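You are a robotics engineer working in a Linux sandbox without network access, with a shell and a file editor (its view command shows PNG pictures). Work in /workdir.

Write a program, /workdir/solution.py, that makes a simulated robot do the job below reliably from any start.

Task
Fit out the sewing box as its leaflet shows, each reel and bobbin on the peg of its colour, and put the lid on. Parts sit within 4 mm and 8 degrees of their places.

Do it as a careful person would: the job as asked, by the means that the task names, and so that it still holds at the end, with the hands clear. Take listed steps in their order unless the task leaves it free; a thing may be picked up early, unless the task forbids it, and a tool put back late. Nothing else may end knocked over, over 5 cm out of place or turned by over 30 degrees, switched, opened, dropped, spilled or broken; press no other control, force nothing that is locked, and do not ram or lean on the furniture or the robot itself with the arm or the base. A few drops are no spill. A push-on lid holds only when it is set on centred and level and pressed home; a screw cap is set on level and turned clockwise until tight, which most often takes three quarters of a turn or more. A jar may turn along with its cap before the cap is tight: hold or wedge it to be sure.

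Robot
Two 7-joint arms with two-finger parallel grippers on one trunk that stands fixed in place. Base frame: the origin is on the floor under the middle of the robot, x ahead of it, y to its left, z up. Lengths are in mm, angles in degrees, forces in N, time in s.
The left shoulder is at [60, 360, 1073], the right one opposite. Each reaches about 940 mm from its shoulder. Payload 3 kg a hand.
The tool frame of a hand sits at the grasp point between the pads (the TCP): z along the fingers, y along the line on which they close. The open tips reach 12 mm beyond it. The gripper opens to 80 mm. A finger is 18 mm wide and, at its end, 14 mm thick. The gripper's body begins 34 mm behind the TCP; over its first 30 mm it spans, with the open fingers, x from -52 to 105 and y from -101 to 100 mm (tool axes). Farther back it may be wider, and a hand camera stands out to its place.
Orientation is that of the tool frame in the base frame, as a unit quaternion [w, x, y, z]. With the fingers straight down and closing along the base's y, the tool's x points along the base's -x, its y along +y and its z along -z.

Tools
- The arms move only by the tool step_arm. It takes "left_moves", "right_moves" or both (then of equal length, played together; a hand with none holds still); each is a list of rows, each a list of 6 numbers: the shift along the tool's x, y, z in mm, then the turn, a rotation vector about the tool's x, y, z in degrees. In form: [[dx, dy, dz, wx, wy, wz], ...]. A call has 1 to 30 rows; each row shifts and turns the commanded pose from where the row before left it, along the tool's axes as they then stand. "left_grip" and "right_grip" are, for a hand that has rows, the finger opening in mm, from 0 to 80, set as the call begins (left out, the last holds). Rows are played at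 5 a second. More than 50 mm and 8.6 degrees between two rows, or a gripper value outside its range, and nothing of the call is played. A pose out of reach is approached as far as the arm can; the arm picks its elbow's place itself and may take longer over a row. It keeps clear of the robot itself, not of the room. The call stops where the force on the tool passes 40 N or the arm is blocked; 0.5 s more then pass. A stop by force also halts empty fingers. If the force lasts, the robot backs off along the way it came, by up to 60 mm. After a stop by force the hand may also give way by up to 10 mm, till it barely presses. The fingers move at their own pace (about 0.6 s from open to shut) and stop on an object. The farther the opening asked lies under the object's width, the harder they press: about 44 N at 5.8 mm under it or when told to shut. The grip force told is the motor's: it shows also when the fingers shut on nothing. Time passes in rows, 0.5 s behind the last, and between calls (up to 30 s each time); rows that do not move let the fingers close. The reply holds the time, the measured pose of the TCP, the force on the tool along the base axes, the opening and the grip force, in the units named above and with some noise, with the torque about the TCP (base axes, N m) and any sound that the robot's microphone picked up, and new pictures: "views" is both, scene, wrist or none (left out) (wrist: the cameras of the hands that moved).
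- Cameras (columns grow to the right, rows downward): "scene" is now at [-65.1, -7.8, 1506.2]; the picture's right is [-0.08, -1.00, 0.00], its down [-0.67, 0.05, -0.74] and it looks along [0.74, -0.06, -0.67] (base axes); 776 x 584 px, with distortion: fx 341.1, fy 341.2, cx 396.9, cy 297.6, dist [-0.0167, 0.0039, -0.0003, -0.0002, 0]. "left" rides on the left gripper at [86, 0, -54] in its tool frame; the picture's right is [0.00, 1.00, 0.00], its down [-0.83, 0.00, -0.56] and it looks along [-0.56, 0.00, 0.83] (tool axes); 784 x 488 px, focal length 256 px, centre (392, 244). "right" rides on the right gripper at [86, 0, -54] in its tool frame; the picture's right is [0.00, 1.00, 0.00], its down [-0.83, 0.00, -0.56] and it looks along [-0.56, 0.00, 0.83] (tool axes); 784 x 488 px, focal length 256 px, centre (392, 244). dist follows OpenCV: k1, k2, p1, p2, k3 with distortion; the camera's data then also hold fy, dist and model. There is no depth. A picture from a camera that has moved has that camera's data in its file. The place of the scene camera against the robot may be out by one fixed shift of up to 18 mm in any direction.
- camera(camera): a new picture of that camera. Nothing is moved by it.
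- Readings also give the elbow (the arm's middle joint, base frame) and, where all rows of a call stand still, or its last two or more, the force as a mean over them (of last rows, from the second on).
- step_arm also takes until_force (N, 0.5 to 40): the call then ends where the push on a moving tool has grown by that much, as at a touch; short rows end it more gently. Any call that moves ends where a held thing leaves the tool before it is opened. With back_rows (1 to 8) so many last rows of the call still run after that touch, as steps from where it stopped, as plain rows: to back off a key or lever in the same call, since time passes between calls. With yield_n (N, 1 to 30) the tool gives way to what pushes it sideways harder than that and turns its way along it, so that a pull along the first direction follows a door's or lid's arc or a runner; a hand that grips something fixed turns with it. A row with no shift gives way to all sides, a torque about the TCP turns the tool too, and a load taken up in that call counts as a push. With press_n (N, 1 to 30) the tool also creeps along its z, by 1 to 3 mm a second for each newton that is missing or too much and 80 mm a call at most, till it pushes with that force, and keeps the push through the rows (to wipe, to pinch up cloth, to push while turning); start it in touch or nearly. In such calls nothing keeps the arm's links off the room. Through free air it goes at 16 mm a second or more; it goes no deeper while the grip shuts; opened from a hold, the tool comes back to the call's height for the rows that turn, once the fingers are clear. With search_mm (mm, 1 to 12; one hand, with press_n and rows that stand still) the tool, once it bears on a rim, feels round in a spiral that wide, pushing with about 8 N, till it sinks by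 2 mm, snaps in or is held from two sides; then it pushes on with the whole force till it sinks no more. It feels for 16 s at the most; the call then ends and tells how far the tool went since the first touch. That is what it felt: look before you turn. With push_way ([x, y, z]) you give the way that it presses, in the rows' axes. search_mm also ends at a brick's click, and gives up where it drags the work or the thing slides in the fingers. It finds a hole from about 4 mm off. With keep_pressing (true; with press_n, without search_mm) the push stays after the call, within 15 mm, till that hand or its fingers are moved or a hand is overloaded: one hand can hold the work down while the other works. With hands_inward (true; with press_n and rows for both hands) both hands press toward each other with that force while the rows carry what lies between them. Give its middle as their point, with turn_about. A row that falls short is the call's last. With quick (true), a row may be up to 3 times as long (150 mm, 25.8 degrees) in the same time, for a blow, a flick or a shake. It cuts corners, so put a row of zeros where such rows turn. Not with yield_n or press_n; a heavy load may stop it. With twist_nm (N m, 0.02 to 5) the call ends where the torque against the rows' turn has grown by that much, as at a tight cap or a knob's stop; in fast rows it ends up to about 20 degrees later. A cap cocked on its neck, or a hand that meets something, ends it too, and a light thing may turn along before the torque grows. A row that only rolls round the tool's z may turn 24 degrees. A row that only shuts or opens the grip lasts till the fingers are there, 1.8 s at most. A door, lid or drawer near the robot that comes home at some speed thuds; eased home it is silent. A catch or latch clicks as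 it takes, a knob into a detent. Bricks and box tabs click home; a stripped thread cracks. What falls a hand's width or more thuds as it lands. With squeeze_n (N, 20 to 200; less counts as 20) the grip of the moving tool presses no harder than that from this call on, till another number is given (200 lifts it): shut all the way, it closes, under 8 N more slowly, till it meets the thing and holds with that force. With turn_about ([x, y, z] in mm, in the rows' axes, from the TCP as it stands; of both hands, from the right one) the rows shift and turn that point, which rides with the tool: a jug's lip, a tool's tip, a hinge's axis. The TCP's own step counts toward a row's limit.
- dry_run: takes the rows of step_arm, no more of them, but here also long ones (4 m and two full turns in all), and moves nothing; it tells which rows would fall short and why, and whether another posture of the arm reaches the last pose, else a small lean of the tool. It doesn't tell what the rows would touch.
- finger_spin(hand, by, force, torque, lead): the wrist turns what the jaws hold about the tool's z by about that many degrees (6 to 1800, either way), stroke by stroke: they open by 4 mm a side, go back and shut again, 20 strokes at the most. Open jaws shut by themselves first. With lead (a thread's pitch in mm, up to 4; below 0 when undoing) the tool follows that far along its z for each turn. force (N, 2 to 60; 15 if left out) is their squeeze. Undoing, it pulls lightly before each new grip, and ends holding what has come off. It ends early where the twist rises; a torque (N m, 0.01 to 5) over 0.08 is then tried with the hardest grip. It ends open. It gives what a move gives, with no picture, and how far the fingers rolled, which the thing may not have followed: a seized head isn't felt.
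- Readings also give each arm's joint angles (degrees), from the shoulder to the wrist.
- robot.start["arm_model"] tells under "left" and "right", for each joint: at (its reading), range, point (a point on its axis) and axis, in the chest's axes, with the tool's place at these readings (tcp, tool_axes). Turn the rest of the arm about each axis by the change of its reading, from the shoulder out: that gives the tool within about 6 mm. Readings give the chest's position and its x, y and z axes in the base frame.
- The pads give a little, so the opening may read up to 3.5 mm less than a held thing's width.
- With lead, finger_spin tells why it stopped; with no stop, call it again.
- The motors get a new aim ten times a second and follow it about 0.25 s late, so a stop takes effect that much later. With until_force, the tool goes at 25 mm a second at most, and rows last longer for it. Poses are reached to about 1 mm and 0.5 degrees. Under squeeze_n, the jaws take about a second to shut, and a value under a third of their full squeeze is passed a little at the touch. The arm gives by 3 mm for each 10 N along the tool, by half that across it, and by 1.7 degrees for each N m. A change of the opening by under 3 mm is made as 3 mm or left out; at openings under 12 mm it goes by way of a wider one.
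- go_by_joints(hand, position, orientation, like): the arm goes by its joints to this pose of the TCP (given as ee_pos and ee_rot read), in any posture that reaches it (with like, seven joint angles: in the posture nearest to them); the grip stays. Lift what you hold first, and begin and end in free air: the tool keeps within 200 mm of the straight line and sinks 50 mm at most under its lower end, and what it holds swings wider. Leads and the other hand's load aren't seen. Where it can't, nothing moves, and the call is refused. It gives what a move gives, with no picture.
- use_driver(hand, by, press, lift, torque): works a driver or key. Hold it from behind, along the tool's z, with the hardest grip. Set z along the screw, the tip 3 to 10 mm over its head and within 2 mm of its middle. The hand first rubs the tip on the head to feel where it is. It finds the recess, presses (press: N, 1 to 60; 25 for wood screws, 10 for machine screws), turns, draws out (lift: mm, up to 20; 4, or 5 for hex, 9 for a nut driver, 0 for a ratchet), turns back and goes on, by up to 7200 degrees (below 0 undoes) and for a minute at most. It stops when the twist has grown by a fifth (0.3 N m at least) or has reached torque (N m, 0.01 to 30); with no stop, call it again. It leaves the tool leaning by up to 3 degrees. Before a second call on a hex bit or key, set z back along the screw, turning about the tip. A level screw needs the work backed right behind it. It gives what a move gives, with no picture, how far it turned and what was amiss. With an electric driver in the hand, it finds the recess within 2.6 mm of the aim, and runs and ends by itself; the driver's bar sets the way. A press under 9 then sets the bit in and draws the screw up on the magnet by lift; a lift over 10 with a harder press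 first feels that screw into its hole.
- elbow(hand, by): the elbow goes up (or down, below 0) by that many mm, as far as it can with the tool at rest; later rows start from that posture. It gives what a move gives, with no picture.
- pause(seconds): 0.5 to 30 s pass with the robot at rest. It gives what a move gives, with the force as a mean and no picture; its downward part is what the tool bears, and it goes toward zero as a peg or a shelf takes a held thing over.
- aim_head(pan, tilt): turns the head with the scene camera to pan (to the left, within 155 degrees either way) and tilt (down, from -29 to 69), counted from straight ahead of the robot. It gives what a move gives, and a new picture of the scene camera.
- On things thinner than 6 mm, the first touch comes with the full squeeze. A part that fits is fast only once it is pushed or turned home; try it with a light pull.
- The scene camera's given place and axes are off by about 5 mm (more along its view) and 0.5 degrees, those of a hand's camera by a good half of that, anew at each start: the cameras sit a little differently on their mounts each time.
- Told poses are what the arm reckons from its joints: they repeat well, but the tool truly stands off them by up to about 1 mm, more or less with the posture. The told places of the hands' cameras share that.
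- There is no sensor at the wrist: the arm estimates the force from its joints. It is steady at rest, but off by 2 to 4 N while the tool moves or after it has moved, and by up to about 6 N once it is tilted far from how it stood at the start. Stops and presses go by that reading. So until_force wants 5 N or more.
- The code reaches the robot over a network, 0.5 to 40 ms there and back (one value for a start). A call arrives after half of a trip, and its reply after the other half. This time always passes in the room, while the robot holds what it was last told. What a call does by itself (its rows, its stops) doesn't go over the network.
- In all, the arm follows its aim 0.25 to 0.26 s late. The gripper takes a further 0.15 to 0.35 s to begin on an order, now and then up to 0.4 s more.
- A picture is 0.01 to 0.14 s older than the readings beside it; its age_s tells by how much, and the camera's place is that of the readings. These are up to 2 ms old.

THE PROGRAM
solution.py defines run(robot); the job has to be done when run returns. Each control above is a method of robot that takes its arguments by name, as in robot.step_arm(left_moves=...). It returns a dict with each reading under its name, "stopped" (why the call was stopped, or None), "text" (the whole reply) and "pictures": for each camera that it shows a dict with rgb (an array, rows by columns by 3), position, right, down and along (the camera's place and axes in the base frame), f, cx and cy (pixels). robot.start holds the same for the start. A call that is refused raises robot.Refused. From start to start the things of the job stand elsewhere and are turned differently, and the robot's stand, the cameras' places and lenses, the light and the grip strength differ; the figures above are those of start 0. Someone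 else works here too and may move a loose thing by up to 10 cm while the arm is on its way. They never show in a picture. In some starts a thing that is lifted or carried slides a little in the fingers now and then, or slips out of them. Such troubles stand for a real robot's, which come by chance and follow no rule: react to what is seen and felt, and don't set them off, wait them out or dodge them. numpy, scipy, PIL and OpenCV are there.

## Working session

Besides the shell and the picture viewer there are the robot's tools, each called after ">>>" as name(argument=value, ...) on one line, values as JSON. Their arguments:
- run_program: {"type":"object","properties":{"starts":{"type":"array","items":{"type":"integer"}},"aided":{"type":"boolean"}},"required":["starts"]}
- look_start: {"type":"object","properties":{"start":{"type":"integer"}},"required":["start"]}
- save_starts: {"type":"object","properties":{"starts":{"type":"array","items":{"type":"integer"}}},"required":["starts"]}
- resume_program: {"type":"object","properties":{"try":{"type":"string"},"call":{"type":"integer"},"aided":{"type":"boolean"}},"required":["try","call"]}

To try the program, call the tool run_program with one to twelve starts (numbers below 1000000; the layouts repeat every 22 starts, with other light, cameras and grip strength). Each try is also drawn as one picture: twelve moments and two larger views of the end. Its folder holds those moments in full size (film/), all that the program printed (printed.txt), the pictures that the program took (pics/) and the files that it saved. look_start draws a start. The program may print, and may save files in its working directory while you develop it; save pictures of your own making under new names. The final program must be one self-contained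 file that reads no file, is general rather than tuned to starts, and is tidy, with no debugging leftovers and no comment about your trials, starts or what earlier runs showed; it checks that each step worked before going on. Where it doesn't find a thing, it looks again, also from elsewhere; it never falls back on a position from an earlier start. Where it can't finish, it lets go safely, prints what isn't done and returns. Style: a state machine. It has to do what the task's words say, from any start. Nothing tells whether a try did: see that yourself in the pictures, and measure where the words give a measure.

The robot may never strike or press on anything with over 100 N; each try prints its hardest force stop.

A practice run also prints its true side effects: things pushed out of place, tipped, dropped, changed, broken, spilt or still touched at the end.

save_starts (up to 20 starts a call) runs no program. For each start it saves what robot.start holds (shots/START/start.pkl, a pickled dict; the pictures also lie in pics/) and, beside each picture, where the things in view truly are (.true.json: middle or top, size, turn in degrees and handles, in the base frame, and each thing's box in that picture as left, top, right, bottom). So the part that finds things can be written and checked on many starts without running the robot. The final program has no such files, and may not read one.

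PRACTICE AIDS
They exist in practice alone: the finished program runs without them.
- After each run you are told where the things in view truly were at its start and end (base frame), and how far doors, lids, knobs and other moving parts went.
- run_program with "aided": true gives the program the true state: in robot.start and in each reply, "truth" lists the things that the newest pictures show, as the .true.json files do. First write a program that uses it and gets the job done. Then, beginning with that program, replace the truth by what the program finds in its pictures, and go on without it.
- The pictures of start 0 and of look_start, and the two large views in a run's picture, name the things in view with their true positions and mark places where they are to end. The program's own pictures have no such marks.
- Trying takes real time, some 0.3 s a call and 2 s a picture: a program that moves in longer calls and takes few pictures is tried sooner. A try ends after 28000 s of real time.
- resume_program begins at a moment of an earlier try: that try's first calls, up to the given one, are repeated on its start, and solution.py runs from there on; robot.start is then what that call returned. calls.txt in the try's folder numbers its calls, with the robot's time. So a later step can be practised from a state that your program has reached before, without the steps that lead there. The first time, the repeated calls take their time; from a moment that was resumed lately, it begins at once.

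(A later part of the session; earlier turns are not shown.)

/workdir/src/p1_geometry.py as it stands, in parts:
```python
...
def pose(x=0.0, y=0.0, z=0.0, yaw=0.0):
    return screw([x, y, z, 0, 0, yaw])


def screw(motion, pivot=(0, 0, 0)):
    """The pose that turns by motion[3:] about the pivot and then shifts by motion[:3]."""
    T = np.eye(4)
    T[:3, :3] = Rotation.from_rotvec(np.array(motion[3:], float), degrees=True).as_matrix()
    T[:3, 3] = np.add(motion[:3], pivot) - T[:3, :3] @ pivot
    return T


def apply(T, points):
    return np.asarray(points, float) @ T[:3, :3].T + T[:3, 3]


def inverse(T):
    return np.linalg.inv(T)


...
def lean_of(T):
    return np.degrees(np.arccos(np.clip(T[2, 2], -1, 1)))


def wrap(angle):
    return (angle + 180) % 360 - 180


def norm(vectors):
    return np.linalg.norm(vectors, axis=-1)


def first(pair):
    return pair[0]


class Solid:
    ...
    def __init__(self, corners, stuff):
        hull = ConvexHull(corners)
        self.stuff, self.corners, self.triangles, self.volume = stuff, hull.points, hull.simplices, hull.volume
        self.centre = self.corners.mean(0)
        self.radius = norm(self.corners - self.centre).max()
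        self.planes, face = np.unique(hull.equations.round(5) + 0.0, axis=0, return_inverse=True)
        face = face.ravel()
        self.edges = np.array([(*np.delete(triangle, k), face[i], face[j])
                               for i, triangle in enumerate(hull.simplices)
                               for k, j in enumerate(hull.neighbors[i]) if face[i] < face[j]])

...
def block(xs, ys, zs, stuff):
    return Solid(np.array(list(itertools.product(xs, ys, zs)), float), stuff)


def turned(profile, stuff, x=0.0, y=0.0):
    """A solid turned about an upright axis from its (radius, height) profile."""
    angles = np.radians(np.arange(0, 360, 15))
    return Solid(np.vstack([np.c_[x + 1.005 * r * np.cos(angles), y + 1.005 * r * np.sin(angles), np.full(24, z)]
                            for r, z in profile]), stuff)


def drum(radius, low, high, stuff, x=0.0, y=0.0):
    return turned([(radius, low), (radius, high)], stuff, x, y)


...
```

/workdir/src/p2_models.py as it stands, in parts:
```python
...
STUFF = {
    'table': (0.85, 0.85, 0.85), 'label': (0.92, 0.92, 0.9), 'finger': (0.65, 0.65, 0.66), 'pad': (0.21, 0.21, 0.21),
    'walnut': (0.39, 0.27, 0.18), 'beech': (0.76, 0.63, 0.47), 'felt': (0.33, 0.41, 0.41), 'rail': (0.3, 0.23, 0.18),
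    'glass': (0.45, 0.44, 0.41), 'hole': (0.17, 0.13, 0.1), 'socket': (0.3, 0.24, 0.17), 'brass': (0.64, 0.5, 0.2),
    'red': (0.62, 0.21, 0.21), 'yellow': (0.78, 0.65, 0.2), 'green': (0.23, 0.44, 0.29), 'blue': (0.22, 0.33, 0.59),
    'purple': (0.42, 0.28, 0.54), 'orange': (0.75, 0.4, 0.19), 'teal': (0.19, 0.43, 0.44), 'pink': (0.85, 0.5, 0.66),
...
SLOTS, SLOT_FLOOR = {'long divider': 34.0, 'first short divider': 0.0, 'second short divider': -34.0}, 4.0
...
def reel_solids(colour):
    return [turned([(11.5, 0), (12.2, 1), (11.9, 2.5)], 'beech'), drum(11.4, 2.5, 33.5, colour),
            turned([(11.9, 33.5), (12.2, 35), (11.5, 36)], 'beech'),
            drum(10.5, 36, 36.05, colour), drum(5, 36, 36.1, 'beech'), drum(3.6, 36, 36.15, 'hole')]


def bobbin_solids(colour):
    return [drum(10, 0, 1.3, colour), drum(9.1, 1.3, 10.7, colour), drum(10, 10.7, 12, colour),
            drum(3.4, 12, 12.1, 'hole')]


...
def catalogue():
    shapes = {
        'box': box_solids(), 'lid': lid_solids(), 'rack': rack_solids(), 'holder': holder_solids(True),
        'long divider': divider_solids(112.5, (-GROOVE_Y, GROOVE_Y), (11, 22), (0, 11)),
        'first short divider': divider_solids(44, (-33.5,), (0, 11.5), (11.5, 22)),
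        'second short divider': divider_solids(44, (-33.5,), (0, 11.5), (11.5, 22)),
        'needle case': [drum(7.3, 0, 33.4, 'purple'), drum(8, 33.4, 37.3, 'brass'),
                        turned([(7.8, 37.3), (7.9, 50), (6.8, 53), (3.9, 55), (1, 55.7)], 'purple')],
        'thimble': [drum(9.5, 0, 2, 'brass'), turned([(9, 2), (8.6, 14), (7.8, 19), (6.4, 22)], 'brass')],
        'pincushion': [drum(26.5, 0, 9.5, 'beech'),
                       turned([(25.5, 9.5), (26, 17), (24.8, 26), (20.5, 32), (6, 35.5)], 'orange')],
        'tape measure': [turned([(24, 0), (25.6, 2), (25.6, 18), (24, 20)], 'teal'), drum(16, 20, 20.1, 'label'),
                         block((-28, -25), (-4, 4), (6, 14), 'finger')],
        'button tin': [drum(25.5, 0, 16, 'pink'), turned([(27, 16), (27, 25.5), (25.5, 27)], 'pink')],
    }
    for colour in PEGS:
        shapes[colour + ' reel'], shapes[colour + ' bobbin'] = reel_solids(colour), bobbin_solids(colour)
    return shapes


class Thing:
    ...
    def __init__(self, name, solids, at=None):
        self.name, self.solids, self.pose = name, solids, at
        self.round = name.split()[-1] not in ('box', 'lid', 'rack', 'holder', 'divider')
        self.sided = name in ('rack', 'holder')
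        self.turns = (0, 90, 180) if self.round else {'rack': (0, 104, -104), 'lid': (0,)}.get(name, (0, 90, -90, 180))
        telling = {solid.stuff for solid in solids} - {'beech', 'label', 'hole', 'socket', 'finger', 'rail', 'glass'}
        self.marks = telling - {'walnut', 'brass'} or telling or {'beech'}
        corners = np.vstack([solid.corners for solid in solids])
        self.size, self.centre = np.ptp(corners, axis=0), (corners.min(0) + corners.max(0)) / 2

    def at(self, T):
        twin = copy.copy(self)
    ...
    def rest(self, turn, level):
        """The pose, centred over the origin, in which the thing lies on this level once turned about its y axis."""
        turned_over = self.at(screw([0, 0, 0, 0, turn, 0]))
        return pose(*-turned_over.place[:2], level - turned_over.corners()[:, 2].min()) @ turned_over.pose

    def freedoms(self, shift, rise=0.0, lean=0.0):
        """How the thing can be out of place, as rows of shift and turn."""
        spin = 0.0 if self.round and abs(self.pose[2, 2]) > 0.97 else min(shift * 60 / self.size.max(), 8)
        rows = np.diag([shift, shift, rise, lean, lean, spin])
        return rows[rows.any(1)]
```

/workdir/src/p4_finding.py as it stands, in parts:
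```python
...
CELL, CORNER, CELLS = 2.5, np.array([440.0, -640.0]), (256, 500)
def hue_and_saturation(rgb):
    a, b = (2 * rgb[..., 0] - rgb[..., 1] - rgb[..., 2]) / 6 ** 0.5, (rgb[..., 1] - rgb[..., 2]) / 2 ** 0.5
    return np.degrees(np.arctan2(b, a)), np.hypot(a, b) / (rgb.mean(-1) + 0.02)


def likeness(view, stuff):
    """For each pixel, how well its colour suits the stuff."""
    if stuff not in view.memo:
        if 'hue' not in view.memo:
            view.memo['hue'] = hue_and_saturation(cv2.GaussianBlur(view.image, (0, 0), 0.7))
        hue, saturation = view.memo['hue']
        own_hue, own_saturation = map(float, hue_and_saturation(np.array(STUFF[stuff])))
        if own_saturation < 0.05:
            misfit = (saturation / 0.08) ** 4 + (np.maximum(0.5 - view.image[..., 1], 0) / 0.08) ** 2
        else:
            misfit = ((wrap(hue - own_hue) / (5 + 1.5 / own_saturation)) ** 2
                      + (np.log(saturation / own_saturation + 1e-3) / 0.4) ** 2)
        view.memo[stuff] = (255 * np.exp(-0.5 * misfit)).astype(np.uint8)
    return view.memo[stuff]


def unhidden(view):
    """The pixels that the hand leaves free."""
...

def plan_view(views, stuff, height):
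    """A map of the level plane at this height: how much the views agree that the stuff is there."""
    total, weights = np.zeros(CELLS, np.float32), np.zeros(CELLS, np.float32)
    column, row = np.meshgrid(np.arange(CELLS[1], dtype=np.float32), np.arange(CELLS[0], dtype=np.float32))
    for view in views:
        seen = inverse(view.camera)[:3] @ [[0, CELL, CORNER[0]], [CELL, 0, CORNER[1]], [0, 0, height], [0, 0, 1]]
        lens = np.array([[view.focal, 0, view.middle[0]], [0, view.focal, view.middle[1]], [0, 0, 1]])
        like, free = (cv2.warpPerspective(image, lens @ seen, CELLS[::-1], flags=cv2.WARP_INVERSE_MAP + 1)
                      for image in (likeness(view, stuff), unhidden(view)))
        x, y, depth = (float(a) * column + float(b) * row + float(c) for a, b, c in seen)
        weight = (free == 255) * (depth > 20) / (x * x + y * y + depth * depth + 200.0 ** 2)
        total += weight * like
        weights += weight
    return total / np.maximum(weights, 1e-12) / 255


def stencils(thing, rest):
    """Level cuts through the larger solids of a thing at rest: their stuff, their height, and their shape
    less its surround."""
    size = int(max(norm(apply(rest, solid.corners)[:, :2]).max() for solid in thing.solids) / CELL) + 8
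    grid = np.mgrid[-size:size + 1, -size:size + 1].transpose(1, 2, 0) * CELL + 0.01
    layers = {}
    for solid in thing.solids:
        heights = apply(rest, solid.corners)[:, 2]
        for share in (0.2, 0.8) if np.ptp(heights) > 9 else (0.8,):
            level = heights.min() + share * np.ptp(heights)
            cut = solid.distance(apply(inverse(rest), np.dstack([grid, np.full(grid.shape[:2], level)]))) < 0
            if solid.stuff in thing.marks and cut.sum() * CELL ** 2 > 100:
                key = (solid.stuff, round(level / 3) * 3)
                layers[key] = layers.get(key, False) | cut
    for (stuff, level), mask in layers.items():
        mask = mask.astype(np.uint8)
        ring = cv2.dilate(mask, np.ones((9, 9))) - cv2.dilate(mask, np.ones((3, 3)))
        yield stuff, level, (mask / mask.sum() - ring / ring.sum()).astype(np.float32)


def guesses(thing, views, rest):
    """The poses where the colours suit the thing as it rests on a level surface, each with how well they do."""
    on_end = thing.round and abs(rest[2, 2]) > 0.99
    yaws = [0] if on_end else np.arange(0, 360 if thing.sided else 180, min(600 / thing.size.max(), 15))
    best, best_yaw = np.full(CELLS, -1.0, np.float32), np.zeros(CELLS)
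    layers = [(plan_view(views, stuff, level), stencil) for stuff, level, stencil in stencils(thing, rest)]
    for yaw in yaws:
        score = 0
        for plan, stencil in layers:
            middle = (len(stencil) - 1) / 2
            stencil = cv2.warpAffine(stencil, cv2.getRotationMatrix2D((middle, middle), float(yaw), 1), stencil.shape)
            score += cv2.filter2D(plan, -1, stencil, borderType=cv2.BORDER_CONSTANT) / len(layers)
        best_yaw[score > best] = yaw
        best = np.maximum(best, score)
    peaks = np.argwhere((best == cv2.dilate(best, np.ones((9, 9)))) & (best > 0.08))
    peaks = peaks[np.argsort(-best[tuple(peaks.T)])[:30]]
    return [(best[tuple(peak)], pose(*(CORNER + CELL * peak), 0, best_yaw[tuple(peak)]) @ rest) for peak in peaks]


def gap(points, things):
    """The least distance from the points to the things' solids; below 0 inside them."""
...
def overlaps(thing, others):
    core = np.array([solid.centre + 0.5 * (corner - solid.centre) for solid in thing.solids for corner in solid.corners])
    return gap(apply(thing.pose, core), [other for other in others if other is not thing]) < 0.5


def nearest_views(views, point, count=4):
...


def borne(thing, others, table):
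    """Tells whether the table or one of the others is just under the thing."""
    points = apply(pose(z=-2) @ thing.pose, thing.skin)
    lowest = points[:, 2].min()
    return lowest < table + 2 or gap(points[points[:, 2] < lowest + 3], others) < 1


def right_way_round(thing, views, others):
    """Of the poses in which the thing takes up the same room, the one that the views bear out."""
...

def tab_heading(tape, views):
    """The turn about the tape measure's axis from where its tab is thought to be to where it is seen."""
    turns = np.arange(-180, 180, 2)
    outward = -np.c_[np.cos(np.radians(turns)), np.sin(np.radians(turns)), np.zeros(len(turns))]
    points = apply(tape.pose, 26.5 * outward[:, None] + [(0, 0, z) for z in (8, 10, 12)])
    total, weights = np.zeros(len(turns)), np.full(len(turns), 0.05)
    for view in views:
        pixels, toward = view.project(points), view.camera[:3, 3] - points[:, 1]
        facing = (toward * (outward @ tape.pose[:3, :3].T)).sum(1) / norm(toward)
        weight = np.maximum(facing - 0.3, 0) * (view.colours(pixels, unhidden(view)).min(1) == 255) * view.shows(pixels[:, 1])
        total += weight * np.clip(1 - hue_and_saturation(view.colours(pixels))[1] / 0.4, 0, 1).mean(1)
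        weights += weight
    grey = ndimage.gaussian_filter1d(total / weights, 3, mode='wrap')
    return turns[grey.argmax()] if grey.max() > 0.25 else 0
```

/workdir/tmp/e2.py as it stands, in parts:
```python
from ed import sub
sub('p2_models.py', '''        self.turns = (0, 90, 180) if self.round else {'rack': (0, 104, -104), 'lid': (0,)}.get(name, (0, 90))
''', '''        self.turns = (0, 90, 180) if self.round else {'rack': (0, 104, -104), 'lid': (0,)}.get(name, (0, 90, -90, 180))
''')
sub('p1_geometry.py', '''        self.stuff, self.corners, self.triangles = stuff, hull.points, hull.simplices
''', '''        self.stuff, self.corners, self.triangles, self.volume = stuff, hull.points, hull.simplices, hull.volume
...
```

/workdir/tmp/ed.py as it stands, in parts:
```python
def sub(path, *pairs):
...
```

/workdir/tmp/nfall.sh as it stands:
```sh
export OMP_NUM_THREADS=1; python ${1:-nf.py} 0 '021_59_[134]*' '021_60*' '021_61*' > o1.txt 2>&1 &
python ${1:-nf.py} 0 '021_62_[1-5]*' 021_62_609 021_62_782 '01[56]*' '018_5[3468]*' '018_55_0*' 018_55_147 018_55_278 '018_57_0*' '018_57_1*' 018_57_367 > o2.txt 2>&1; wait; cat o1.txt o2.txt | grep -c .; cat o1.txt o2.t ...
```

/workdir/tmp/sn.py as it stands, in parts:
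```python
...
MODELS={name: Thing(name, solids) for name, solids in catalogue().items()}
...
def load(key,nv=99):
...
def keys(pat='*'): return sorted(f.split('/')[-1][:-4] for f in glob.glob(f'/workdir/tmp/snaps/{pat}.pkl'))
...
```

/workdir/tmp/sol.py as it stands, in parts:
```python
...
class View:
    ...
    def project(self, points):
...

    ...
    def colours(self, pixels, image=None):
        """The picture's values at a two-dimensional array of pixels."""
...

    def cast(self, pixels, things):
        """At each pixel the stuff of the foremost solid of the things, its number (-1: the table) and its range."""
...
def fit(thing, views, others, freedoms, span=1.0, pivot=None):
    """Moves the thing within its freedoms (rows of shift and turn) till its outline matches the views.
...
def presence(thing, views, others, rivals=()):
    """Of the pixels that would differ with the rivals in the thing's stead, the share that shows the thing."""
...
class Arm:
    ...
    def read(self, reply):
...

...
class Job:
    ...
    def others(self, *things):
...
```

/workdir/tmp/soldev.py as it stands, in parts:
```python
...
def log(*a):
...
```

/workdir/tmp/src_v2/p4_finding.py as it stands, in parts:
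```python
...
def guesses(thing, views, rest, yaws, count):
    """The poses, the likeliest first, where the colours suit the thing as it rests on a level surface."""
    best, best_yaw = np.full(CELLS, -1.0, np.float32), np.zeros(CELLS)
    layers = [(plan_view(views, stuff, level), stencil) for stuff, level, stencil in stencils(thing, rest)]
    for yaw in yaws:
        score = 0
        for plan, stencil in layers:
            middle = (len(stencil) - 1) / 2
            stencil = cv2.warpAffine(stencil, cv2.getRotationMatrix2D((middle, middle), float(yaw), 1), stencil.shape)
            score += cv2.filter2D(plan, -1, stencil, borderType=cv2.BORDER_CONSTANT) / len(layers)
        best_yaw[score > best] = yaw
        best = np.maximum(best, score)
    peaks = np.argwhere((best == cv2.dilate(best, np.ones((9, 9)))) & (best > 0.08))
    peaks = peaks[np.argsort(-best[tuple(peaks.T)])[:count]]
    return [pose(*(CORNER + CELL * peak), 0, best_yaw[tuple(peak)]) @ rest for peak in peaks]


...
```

View /workdir/tmp/a.png

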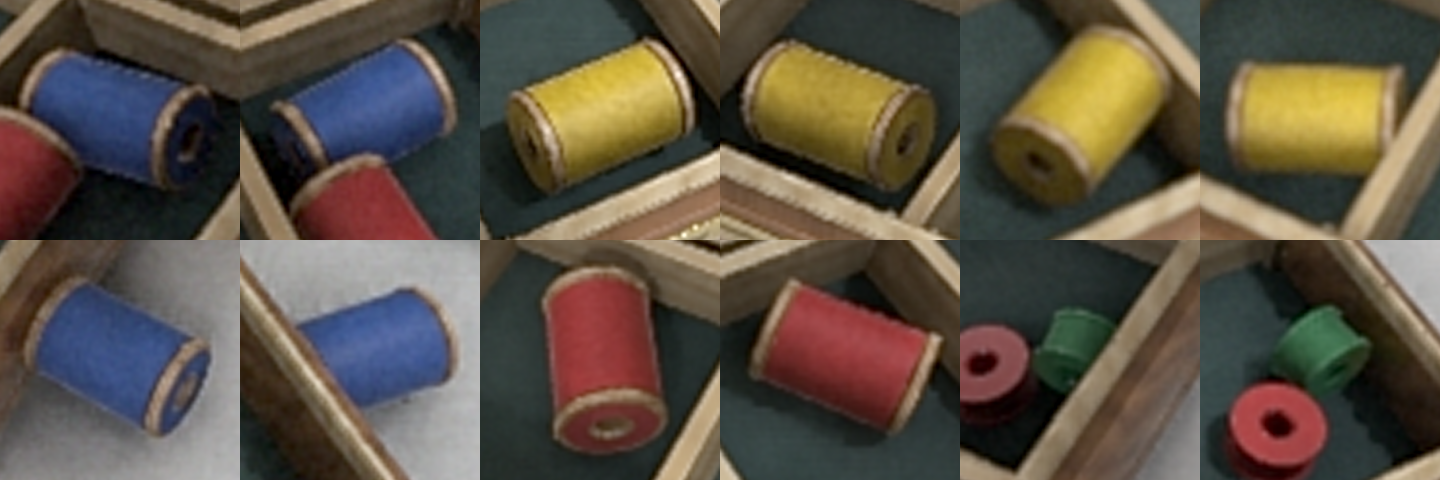

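```bash
cd /workdir/tmp; cat > e3.py <<'EOF'
from ed import sub
sub('p1_geometry.py', ", self.volume = stuff, hull.points, hull.simplices, hull.volume", " = stuff, hull.points, hull.simplices")
sub('p2_models.py', '''            drum(10.5, 36, 36.05, colour), drum(5, 36, 36.1, 'beech'), drum(3.6, 36, 36.15, 'hole')]
''', '''            drum(10.5, -0.05, 36.05, colour), drum(5, -0.1, 36.1, 'beech'), drum(3.6, -0.15, 36.15, 'hole')]
''', "drum(3.4, 12, 12.1, 'hole')]", "drum(3.4, -0.1, 12.1, 'hole')]",
'''[drum(9.5, 0, 2, 'brass'), turned([(9, 2), (8.6, 14), (7.8, 19), (6.4, 22)], 'brass')],''',
'''[drum(9.5, 0, 2, 'brass'), turned([(9, 2), (8.6, 14), (7.8, 19), (6.4, 22)], 'brass'),
                    drum(6.5, -0.1, 0, 'hole')],''',
'''        self.sided = name in ('rack', 'holder')
''', '''        self.sided, self.reversible = name in ('rack', 'holder'), name.split()[-1] in ('reel', 'bobbin')
''',
'''    def freedoms(self, shift, rise=0.0, lean=0.0):
''', '''    def flipped(self, axis):
        """The pose after half a turn about one of its own axes."""
        return self.pose @ screw([0, 0, 0, *180 * np.eye(3)[axis]], self.centre)

    def squared(self):
        """A pose in which it is all the same, but has its y axis level if it is round, and is up if it can be."""
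        at = self.flipped(1) if self.reversible and self.pose[2, 2] < 0 else self.pose
        return at @ pose(yaw=np.degrees(np.arctan2(-at[2, 1], -at[2, 0]))) if self.round and at[2, 2] < 0.99 else at

    def levelled(self):
        """The pose once it is tipped onto the nearest of the sides that it can rest on."""
        at = self.squared()
        side = max((self.rest(turn, 0)[2, :3] for turn in self.turns), key=at[2, :3].dot)
        tip = Rotation.align_vectors([0, 0, 1], at[:3, :3] @ side)[0].as_rotvec(degrees=True)
        return screw([0, 0, 0, *tip], self.place) @ at

    def leeway(self, level):
        """How far it can be from a rough pose, as rows of shift and turn. If level, it cannot tip."""
        axes = self.pose[:3, :3].T
        turns = np.eye(3)[2:] * 200 / self.size.max() if level else axes * 200 / self.girths[:, None]
        return np.block([[axes * (2 + self.size[:, None] / 40), 0 * axes], [0 * turns, np.clip(turns, -8, 8)]])

    def freedoms(self, shift, rise=0.0, lean=0.0):
''', '''corners.max(0)) / 2
''', '''corners.max(0)) / 2
        self.girths = np.array([np.delete(self.size, axis).max() for axis in range(3)])
''')
s=open('/workdir/src/p4_finding.py').read()
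a=s.index("def plan_view("); b=s.index("def stencils(")
s=s[:a]+'''def on_plane(view, image, height):
    """A picture of the view as it falls on the level plane at this height, and how far each cell is from the eye."""
    lens = np.array([[view.focal, 0, view.middle[0]], [0, view.focal, view.middle[1]], [0, 0, 1]])
    plane = inverse(view.camera)[:3] @ [[0, CELL, CORNER[0]], [CELL, 0, CORNER[1]], [0, 0, height], [0, 0, 1]]
    row, column = (np.arange(cells, dtype=np.float32) for cells in CELLS)
    x, y, depth = (a * column + b * row[:, None] + c for a, b, c in plane.tolist())
    image = cv2.warpPerspective(image, lens @ plane, CELLS[::-1], flags=cv2.WARP_INVERSE_MAP + cv2.INTER_LINEAR)
    return image, np.where(depth > 20, np.sqrt(x * x + y * y + depth * depth), np.inf)


def plan_view(views, stuff, height):
    """A map of the level plane at this height: how much the views agree that the stuff is there."""
    total, weights = np.zeros((2, *CELLS), np.float32)
    for view in views:
        image, distance = on_plane(view, cv2.merge([likeness(view, stuff), unhidden(view)]), height)
        weight = (image[..., 1] == 255) / (distance ** 2 + 200.0 ** 2)
        total += weight * image[..., 0]
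        weights += weight
    return total / np.maximum(weights, 1e-12) / 255


'''+s[b:]
s=s.replace('''        if own_saturation < 0.05:
            misfit = (saturation / 0.08) ** 4 + (np.maximum(0.5 - view.image[..., 1], 0) / 0.08) ** 2
        else:
            misfit = ((wrap(hue - own_hue) / (5 + 1.5 / own_saturation)) ** 2
                      + (np.log(saturation / own_saturation + 1e-3) / 0.4) ** 2)
''','''        misfit = ((wrap(hue - own_hue) / (5 + 1.5 / own_saturation)) ** 2
                  + (np.log(saturation / own_saturation + 1e-3) / 0.4) ** 2)
''')
s=s.replace('''"""Level cuts through the larger solids of a thing at rest: their stuff, their height, and their shape
    less its surround."""''','''"""Level cuts through the larger solids of a standing thing: their stuff, their height, and their shape
    less its surround."""''')
s=s.replace('''    """The poses where the colours suit the thing as it rests on a level surface, each with how well they do."""
    on_end = thing.round and abs(rest[2, 2]) > 0.99
    yaws = [0] if on_end else''','''    """The poses where the colours suit the thing as it stands on a level surface, the best first."""
    yaws = [0] if thing.round else''')
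s=s.replace('''    return [(best[tuple(peak)], pose(*(CORNER + CELL * peak), 0, best_yaw[tuple(peak)]) @ rest) for peak in peaks]''','''    return [pose(*(CORNER + CELL * peak), 0, best_yaw[tuple(peak)]) @ rest for peak in peaks]''')
a=s.index("def borne("); b=s.index("def tab_heading(")
s=s[:a]+'''def right_way_round(thing, views, others, axes):
    """Of the thing's pose and those after half a turn about these axes, the one that the views bear out."""
    best = thing
    for axis in axes:
        rival = thing.at(thing.flipped(axis))
        fit(rival, views, others, rival.leeway(True) / 3)
        if presence(rival, views, others, [best]) > 0.5:
            best = rival
    return best.pose


def search(thing, views, others, table):
    """Looks in the views for the thing, standing on the table.

    Gives how well it is seen at the best place, from 0 to 1, and its pose there.
    """
    trials = (thing.at(at) for at in guesses(thing, views, thing.rest(0, table)))
    best = (0.0, thing)
    for count, trial in enumerate(trial for trial in trials if not overlaps(trial, others)):
        if count >= (3 if best[0] > 0.7 else 10):
            break
        near = nearest_views(views, trial.place)
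        score = (fit(trial, near, others, trial.freedoms(5)) + presence(trial, near, others)) / 2
        if score > best[0] and not overlaps(trial, others):
            best = (score, trial)
    score, trial = best
    return score, right_way_round(trial, nearest_views(views, trial.place), others, [2] * (not thing.round))


'''+s[b:]
s=s.replace('''    """The turn about the tape measure's axis from where its tab is thought to be to where it is seen."""''','''    """The turn about the tape measure's axis from where its tab is thought to be to where it is seen, or None."""''').replace("> 0.25 else 0\n","> 0.25 else None\n")
s=s.rstrip('\n')+'''


# ---------------------------------------------------------------- finding a part that has fallen

LAYERS = np.arange(0, 112, 4)       # heights over the table at which a fallen part is looked for


def colourful(stuff):
    return np.ptp(STUFF[stuff]) > 0.1


class Coat:
    """Points spread over the outside of a thing, about its centre, where it shows one of its main colours."""

    def __init__(self, thing):
        points, normals, stuffs = [], [], []
        for solid in thing.solids:
            skin = solid.skin(1.5)
            faces = solid.planes[(skin @ solid.planes[:, :3].T + solid.planes[:, 3]).argmax(1), :3]
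            bare = np.min([other.distance(skin + 0.02 * faces) for other in thing.solids], axis=0) > 0
            points += list(skin[bare] - thing.centre)
            normals += list(faces[bare])
            stuffs += [solid.stuff] * bare.sum()
        self.stuffs = [stuff for stuff, count in collections.Counter(stuffs).most_common()
                       if count > 0.36 * len(stuffs) and colourful(stuff)]
        some = np.random.default_rng(0).choice(np.flatnonzero(np.isin(stuffs, self.stuffs)), 300, replace=False)
        self.points, self.normals = np.array(points)[some], np.array(normals)[some]
        self.kinds = np.array([self.stuffs.index(stuffs[k]) for k in some])

    def match(self, clues, turns, places):
        """How much of what speaks for the thing it covers in each of these poses, less what speaks against it."""
        axes, total = turns.as_matrix().transpose(0, 2, 1), 0
        points, normals = self.points @ axes + places[:, None], self.normals @ axes
        for view, image in clues.items():
            toward = view.camera[:3, 3] - points
            distance, seen = norm(toward), view.colours(view.project(points), image)
            area = np.maximum((toward * normals).sum(-1), 0) / distance * (distance < seen[..., 0] + 2)
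            total += (area * seen[:, np.arange(len(self.kinds)), 1 + self.kinds]).mean(1)
        return 4 * total / max(len(clues), 3)


def clues_in(view, stuffs, width, others):
    """For each pixel, how far the eye gets there, and whether it speaks for or against each stuff of a lost thing.

    A colour says little where known things account for it, and nothing over areas much wider than the thing.
    """
    pixels = np.mgrid[:view.size[1]:2, :view.size[0]:2][::-1].reshape(2, -1).T + 0.5
    known, _, reach = (values.reshape(view.size[::-1] // 2) for values in view.cast(pixels, [view.hand, *others]))
    shown = [(likeness(view, stuff) > 15).astype(np.uint8) for stuff in stuffs]
    (hue, saturation), light, accounted = view.memo['hue'], view.image.sum(-1), False
    for stuff in filter(colourful, set(known.flat)):
        own_hue, own_saturation = hue_and_saturation(np.array(STUFF[stuff]))
        accounted |= (ndimage.maximum_filter(known == stuff, 3).repeat(2, 0).repeat(2, 1) & (abs(wrap(hue - own_hue)) < 20)
                      & (saturation < 1.6 * own_saturation) & (light < 1.8 * sum(STUFF[stuff])))
    holes = cv2.morphologyEx(np.max(shown, axis=0), cv2.MORPH_BLACKHAT, np.ones((11, 11)))
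    layers = [np.minimum(reach, 2000).repeat(2, 0).repeat(2, 1) * (unhidden(view) > 0)]
    for own in shown:
        wide = cv2.morphologyEx(cv2.dilate(own, np.ones((5, 5))), cv2.MORPH_OPEN, np.ones((2 * int(width) + 7,) * 2))
        layers.append(np.where(own, np.where(accounted, 0.25, 1) * (1 - wide), holes - 1.0))
    return np.dstack(layers).astype(np.float32)


def likely_points(clues, table):
    """Points over the table at which the clues of the views agree, and how much they do."""
    total, weights = np.zeros((2, len(LAYERS), *CELLS), np.float32)
    for (view, image), (k, height) in itertools.product(clues.items(), enumerate(table + LAYERS)):
        seen, distance = on_plane(view, image, height)
        weight = (distance < seen[..., 0] + 3) * np.minimum(250 / distance, 1) ** 2
        total[k] += weight * np.minimum(seen[..., 1], 2 * seen[..., 1])
        weights[k] += weight
    volume = ndimage.gaussian_filter(np.maximum(total, 0) / (weights + 1.5), 1)
    cells = np.argwhere(volume > 0.04)
    return np.c_[CORNER + CELL * cells[:, 1:], table + LAYERS[cells[:, 0]]], volume[tuple(cells.T)]


def hunches(thing, coat, clues, points, odds, table):
    """Three unlike poses about these points in which the thing best fits the clues, each with its merit.

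    Poses are drawn at random, and the best of them are jolted ever more gently, each keeping what helps it.
    """
    def merits_of(turns, places):
        heights = turns.as_matrix()[:, 2] @ coat.points.T + places[:, 2:] - table
        return coat.match(clues, turns, places) + 0.03 * np.minimum(heights.min(1), 0) - 0.001 * heights.mean(1)

    dice, drawn, kept, brood = np.random.default_rng(0), 1500, 20, 12
    turns = Rotation.from_euler('yz', np.c_[dice.choice(thing.turns, drawn), dice.uniform(0, 360, drawn)], degrees=True)
    turns = Rotation.from_rotvec(dice.normal(size=(drawn, 3)) * dice.choice([0.02, 0.1, 0.4], (drawn, 1))) * turns
    places = dice.choice(points, drawn, p=odds / odds.sum()) - turns.apply(0.8 * dice.choice(coat.points, drawn))
    best = np.argsort(-merits_of(turns, places))[:kept]
    for scale in np.geomspace(5, 0.8, 20):
        jolts = scale * dice.normal(size=(kept * brood, 6)) * (dice.random((kept * brood, 6)) < 0.5)
        jolts[::brood], parents = 0, best.repeat(brood)
        turns = turns[parents] * Rotation.from_rotvec(2 * jolts[:, 3:] / thing.girths)
        places = places[parents] + jolts[:, :3]
        merits = merits_of(turns, places)
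        best = merits.reshape(kept, brood).argmax(1) + brood * np.arange(kept)
    found = []
    for k in best[np.argsort(-merits[best])]:
        trial = thing.at(screw([*places[k], *turns[k].as_rotvec(degrees=True)]) @ pose(*-thing.centre))
        axis = 2 if thing.round else 0
        if all(norm(trial.place - other.place) > 4 or abs(trial.pose[:3, axis] @ other.pose[:3, axis]) < 0.95
               for _, other in found):
            found.append((merits[k], trial))
    return found[:3]


def borne(thing, others, table):
    """Tells whether the table or one of the others is just under the thing."""
    points = apply(pose(z=-3) @ thing.pose, thing.skin)
    return points[:, 2].min() < table + 2 or gap(points, others) < 1


def hunt(thing, views, others, table):
    """Looks in the views for the thing, lying any way and on anything, most of all near where it was last.

    Gives how well it is seen at the best place, from 0 to 1, and its pose there.
    """
    coat, best = Coat(thing), (0.0, thing.pose)
    clues = {view: clues_in(view, coat.stuffs, np.median(thing.size), others) for view in views}
    points, agreement = likely_points(clues, table)
    odds = (agreement / (100 + norm((points - thing.place)[:, :2]))) ** 2 / (60 + points[:, 2] - table)
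    axes = [] if thing.reversible else [1] if thing.round else [0, 1, 2] if thing.name in SLOTS else [2]
    for _ in range(4):
        if best[0] > 0.8 or not odds.any():
            break
        spot = points[odds.argmax()]
        near, about = nearest_views(views, spot, 5), norm((points - spot)[:, :2]) < 30 + 0.2 * thing.size.max()
        found = hunches(thing, coat, {view: clues[view] for view in near}, points, odds ** 2 * about, table)
        odds = odds * ~about
        for (merit, hunch), level in itertools.product(found, (False, True)):
            trial = thing.at(hunch.levelled() if level else hunch.pose)
            if fit(trial, near, others, trial.leeway(level)) > 0.3:
                trial.pose = right_way_round(trial, near, others, axes)
                score = (fit(trial, near, others, trial.leeway(level) / 2) + presence(trial, near, others)) / 2
                score -= 0.3 * max(0.5 - merit, 0) + 0.02 * (not level) + 0.2 * (not borne(trial, others, table))
                best = max(best, (score, trial.squared()), key=first)
    return best
'''
open('/workdir/src/p4_finding.py','w').write(s)
EOF
python e3.py && ./build.sh && cat > nf2.py <<'EOF'
from sn import *
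if __name__=='__main__':
    K=[k for p in sys.argv[2:] for k in keys(p)]
    for k in K:
        job,views,t,S=load(k,3); t0=time.process_time()
        s,at=hunt(job.part,views,job.others(job.part),job.table); f=job.part.at(at)
        e=norm(f.place-t['centre']) if t else -1; l=lean_of(f.pose); tl=t and t.get('tilt',0)
        bad=not t or e>3 or abs(l-tl)>5 or s<0.7
        print('*' if bad else ' ',k,S['name'][:10],'%.2f e%.0f l%.0f/%s %.0fs'%(s,e,l,tl,time.process_time()-t0),flush=True)
EOF
timeout 570 bash nfall.sh nf2.py;  grep "^  0" o1.txt o2.txt | awk '{print $(NF-3)}' | sort | tr '\n' ' '; python -c "
from sn import *
print({k:Coat(m).stuffs for k,m in MODELS.items() if k[:4] not in ('yell','gree','blue','seco','box','hold')})"
```

```text
60
* 021_60_340 green bobb 0.53 e1 l23/90 3s	* 021_60_661 button tin 0.88 e-1 l180/None 2s
* 021_60_694 button tin 0.89 e-1 l164/None 2s	* 021_60_715 lid 0.75 e-1 l10/None 10s
* 021_61_381 green reel 0.45 e21 l18/0 4s	* 021_62_609 button tin 0.80 e-1 l82/None 3s
* 021_62_782 lid 0.65 e-1 l13/None 8s	* 015_28_505 lid 0.75 e-1 l1/None 13s
* 015_28_772 lid 0.71 e-1 l1/None 10s	* 016_43_111 rack 0.86 e-1 l104/None 4s
* 016_51_087 second sho 0.96 e-1 l90/None 3s	* 018_55_098 first shor 0.81 e2 l96/90 3s
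* 018_57_044 long divid 0.85 e4 l4/8 4s	* 018_57_100 first shor 0.90 e1 l61/56 3s
0.74 0.77 0.81 0.81 0.83 0.84 0.85 0.85 0.86 0.86 0.87 0.88 0.88 0.88 0.89 0.89 0.90 0.91 0.92 0.92 0.93 0.93 0.93 0.94 0.95 0.95 0.95 0.95 0.96 0.97 0.97 0.97 0.97 0.97 0.97 0.98 0.98 0.98 0.98 0.99 0.99 0.99 0.99 0.99 1.00 1.00 {'lid': ['walnut'], 'rack': ['beech'], 'long divider': ['beech'], 'first short divider': ['beech'], 'needle case': ['purple'], 'thimble': ['brass'], 'pincushion': ['orange', 'beech'], 'tape measure': ['teal'], 'button tin': ['pink'], 'red reel': ['red'], 'red bobbin': ['red']}
```

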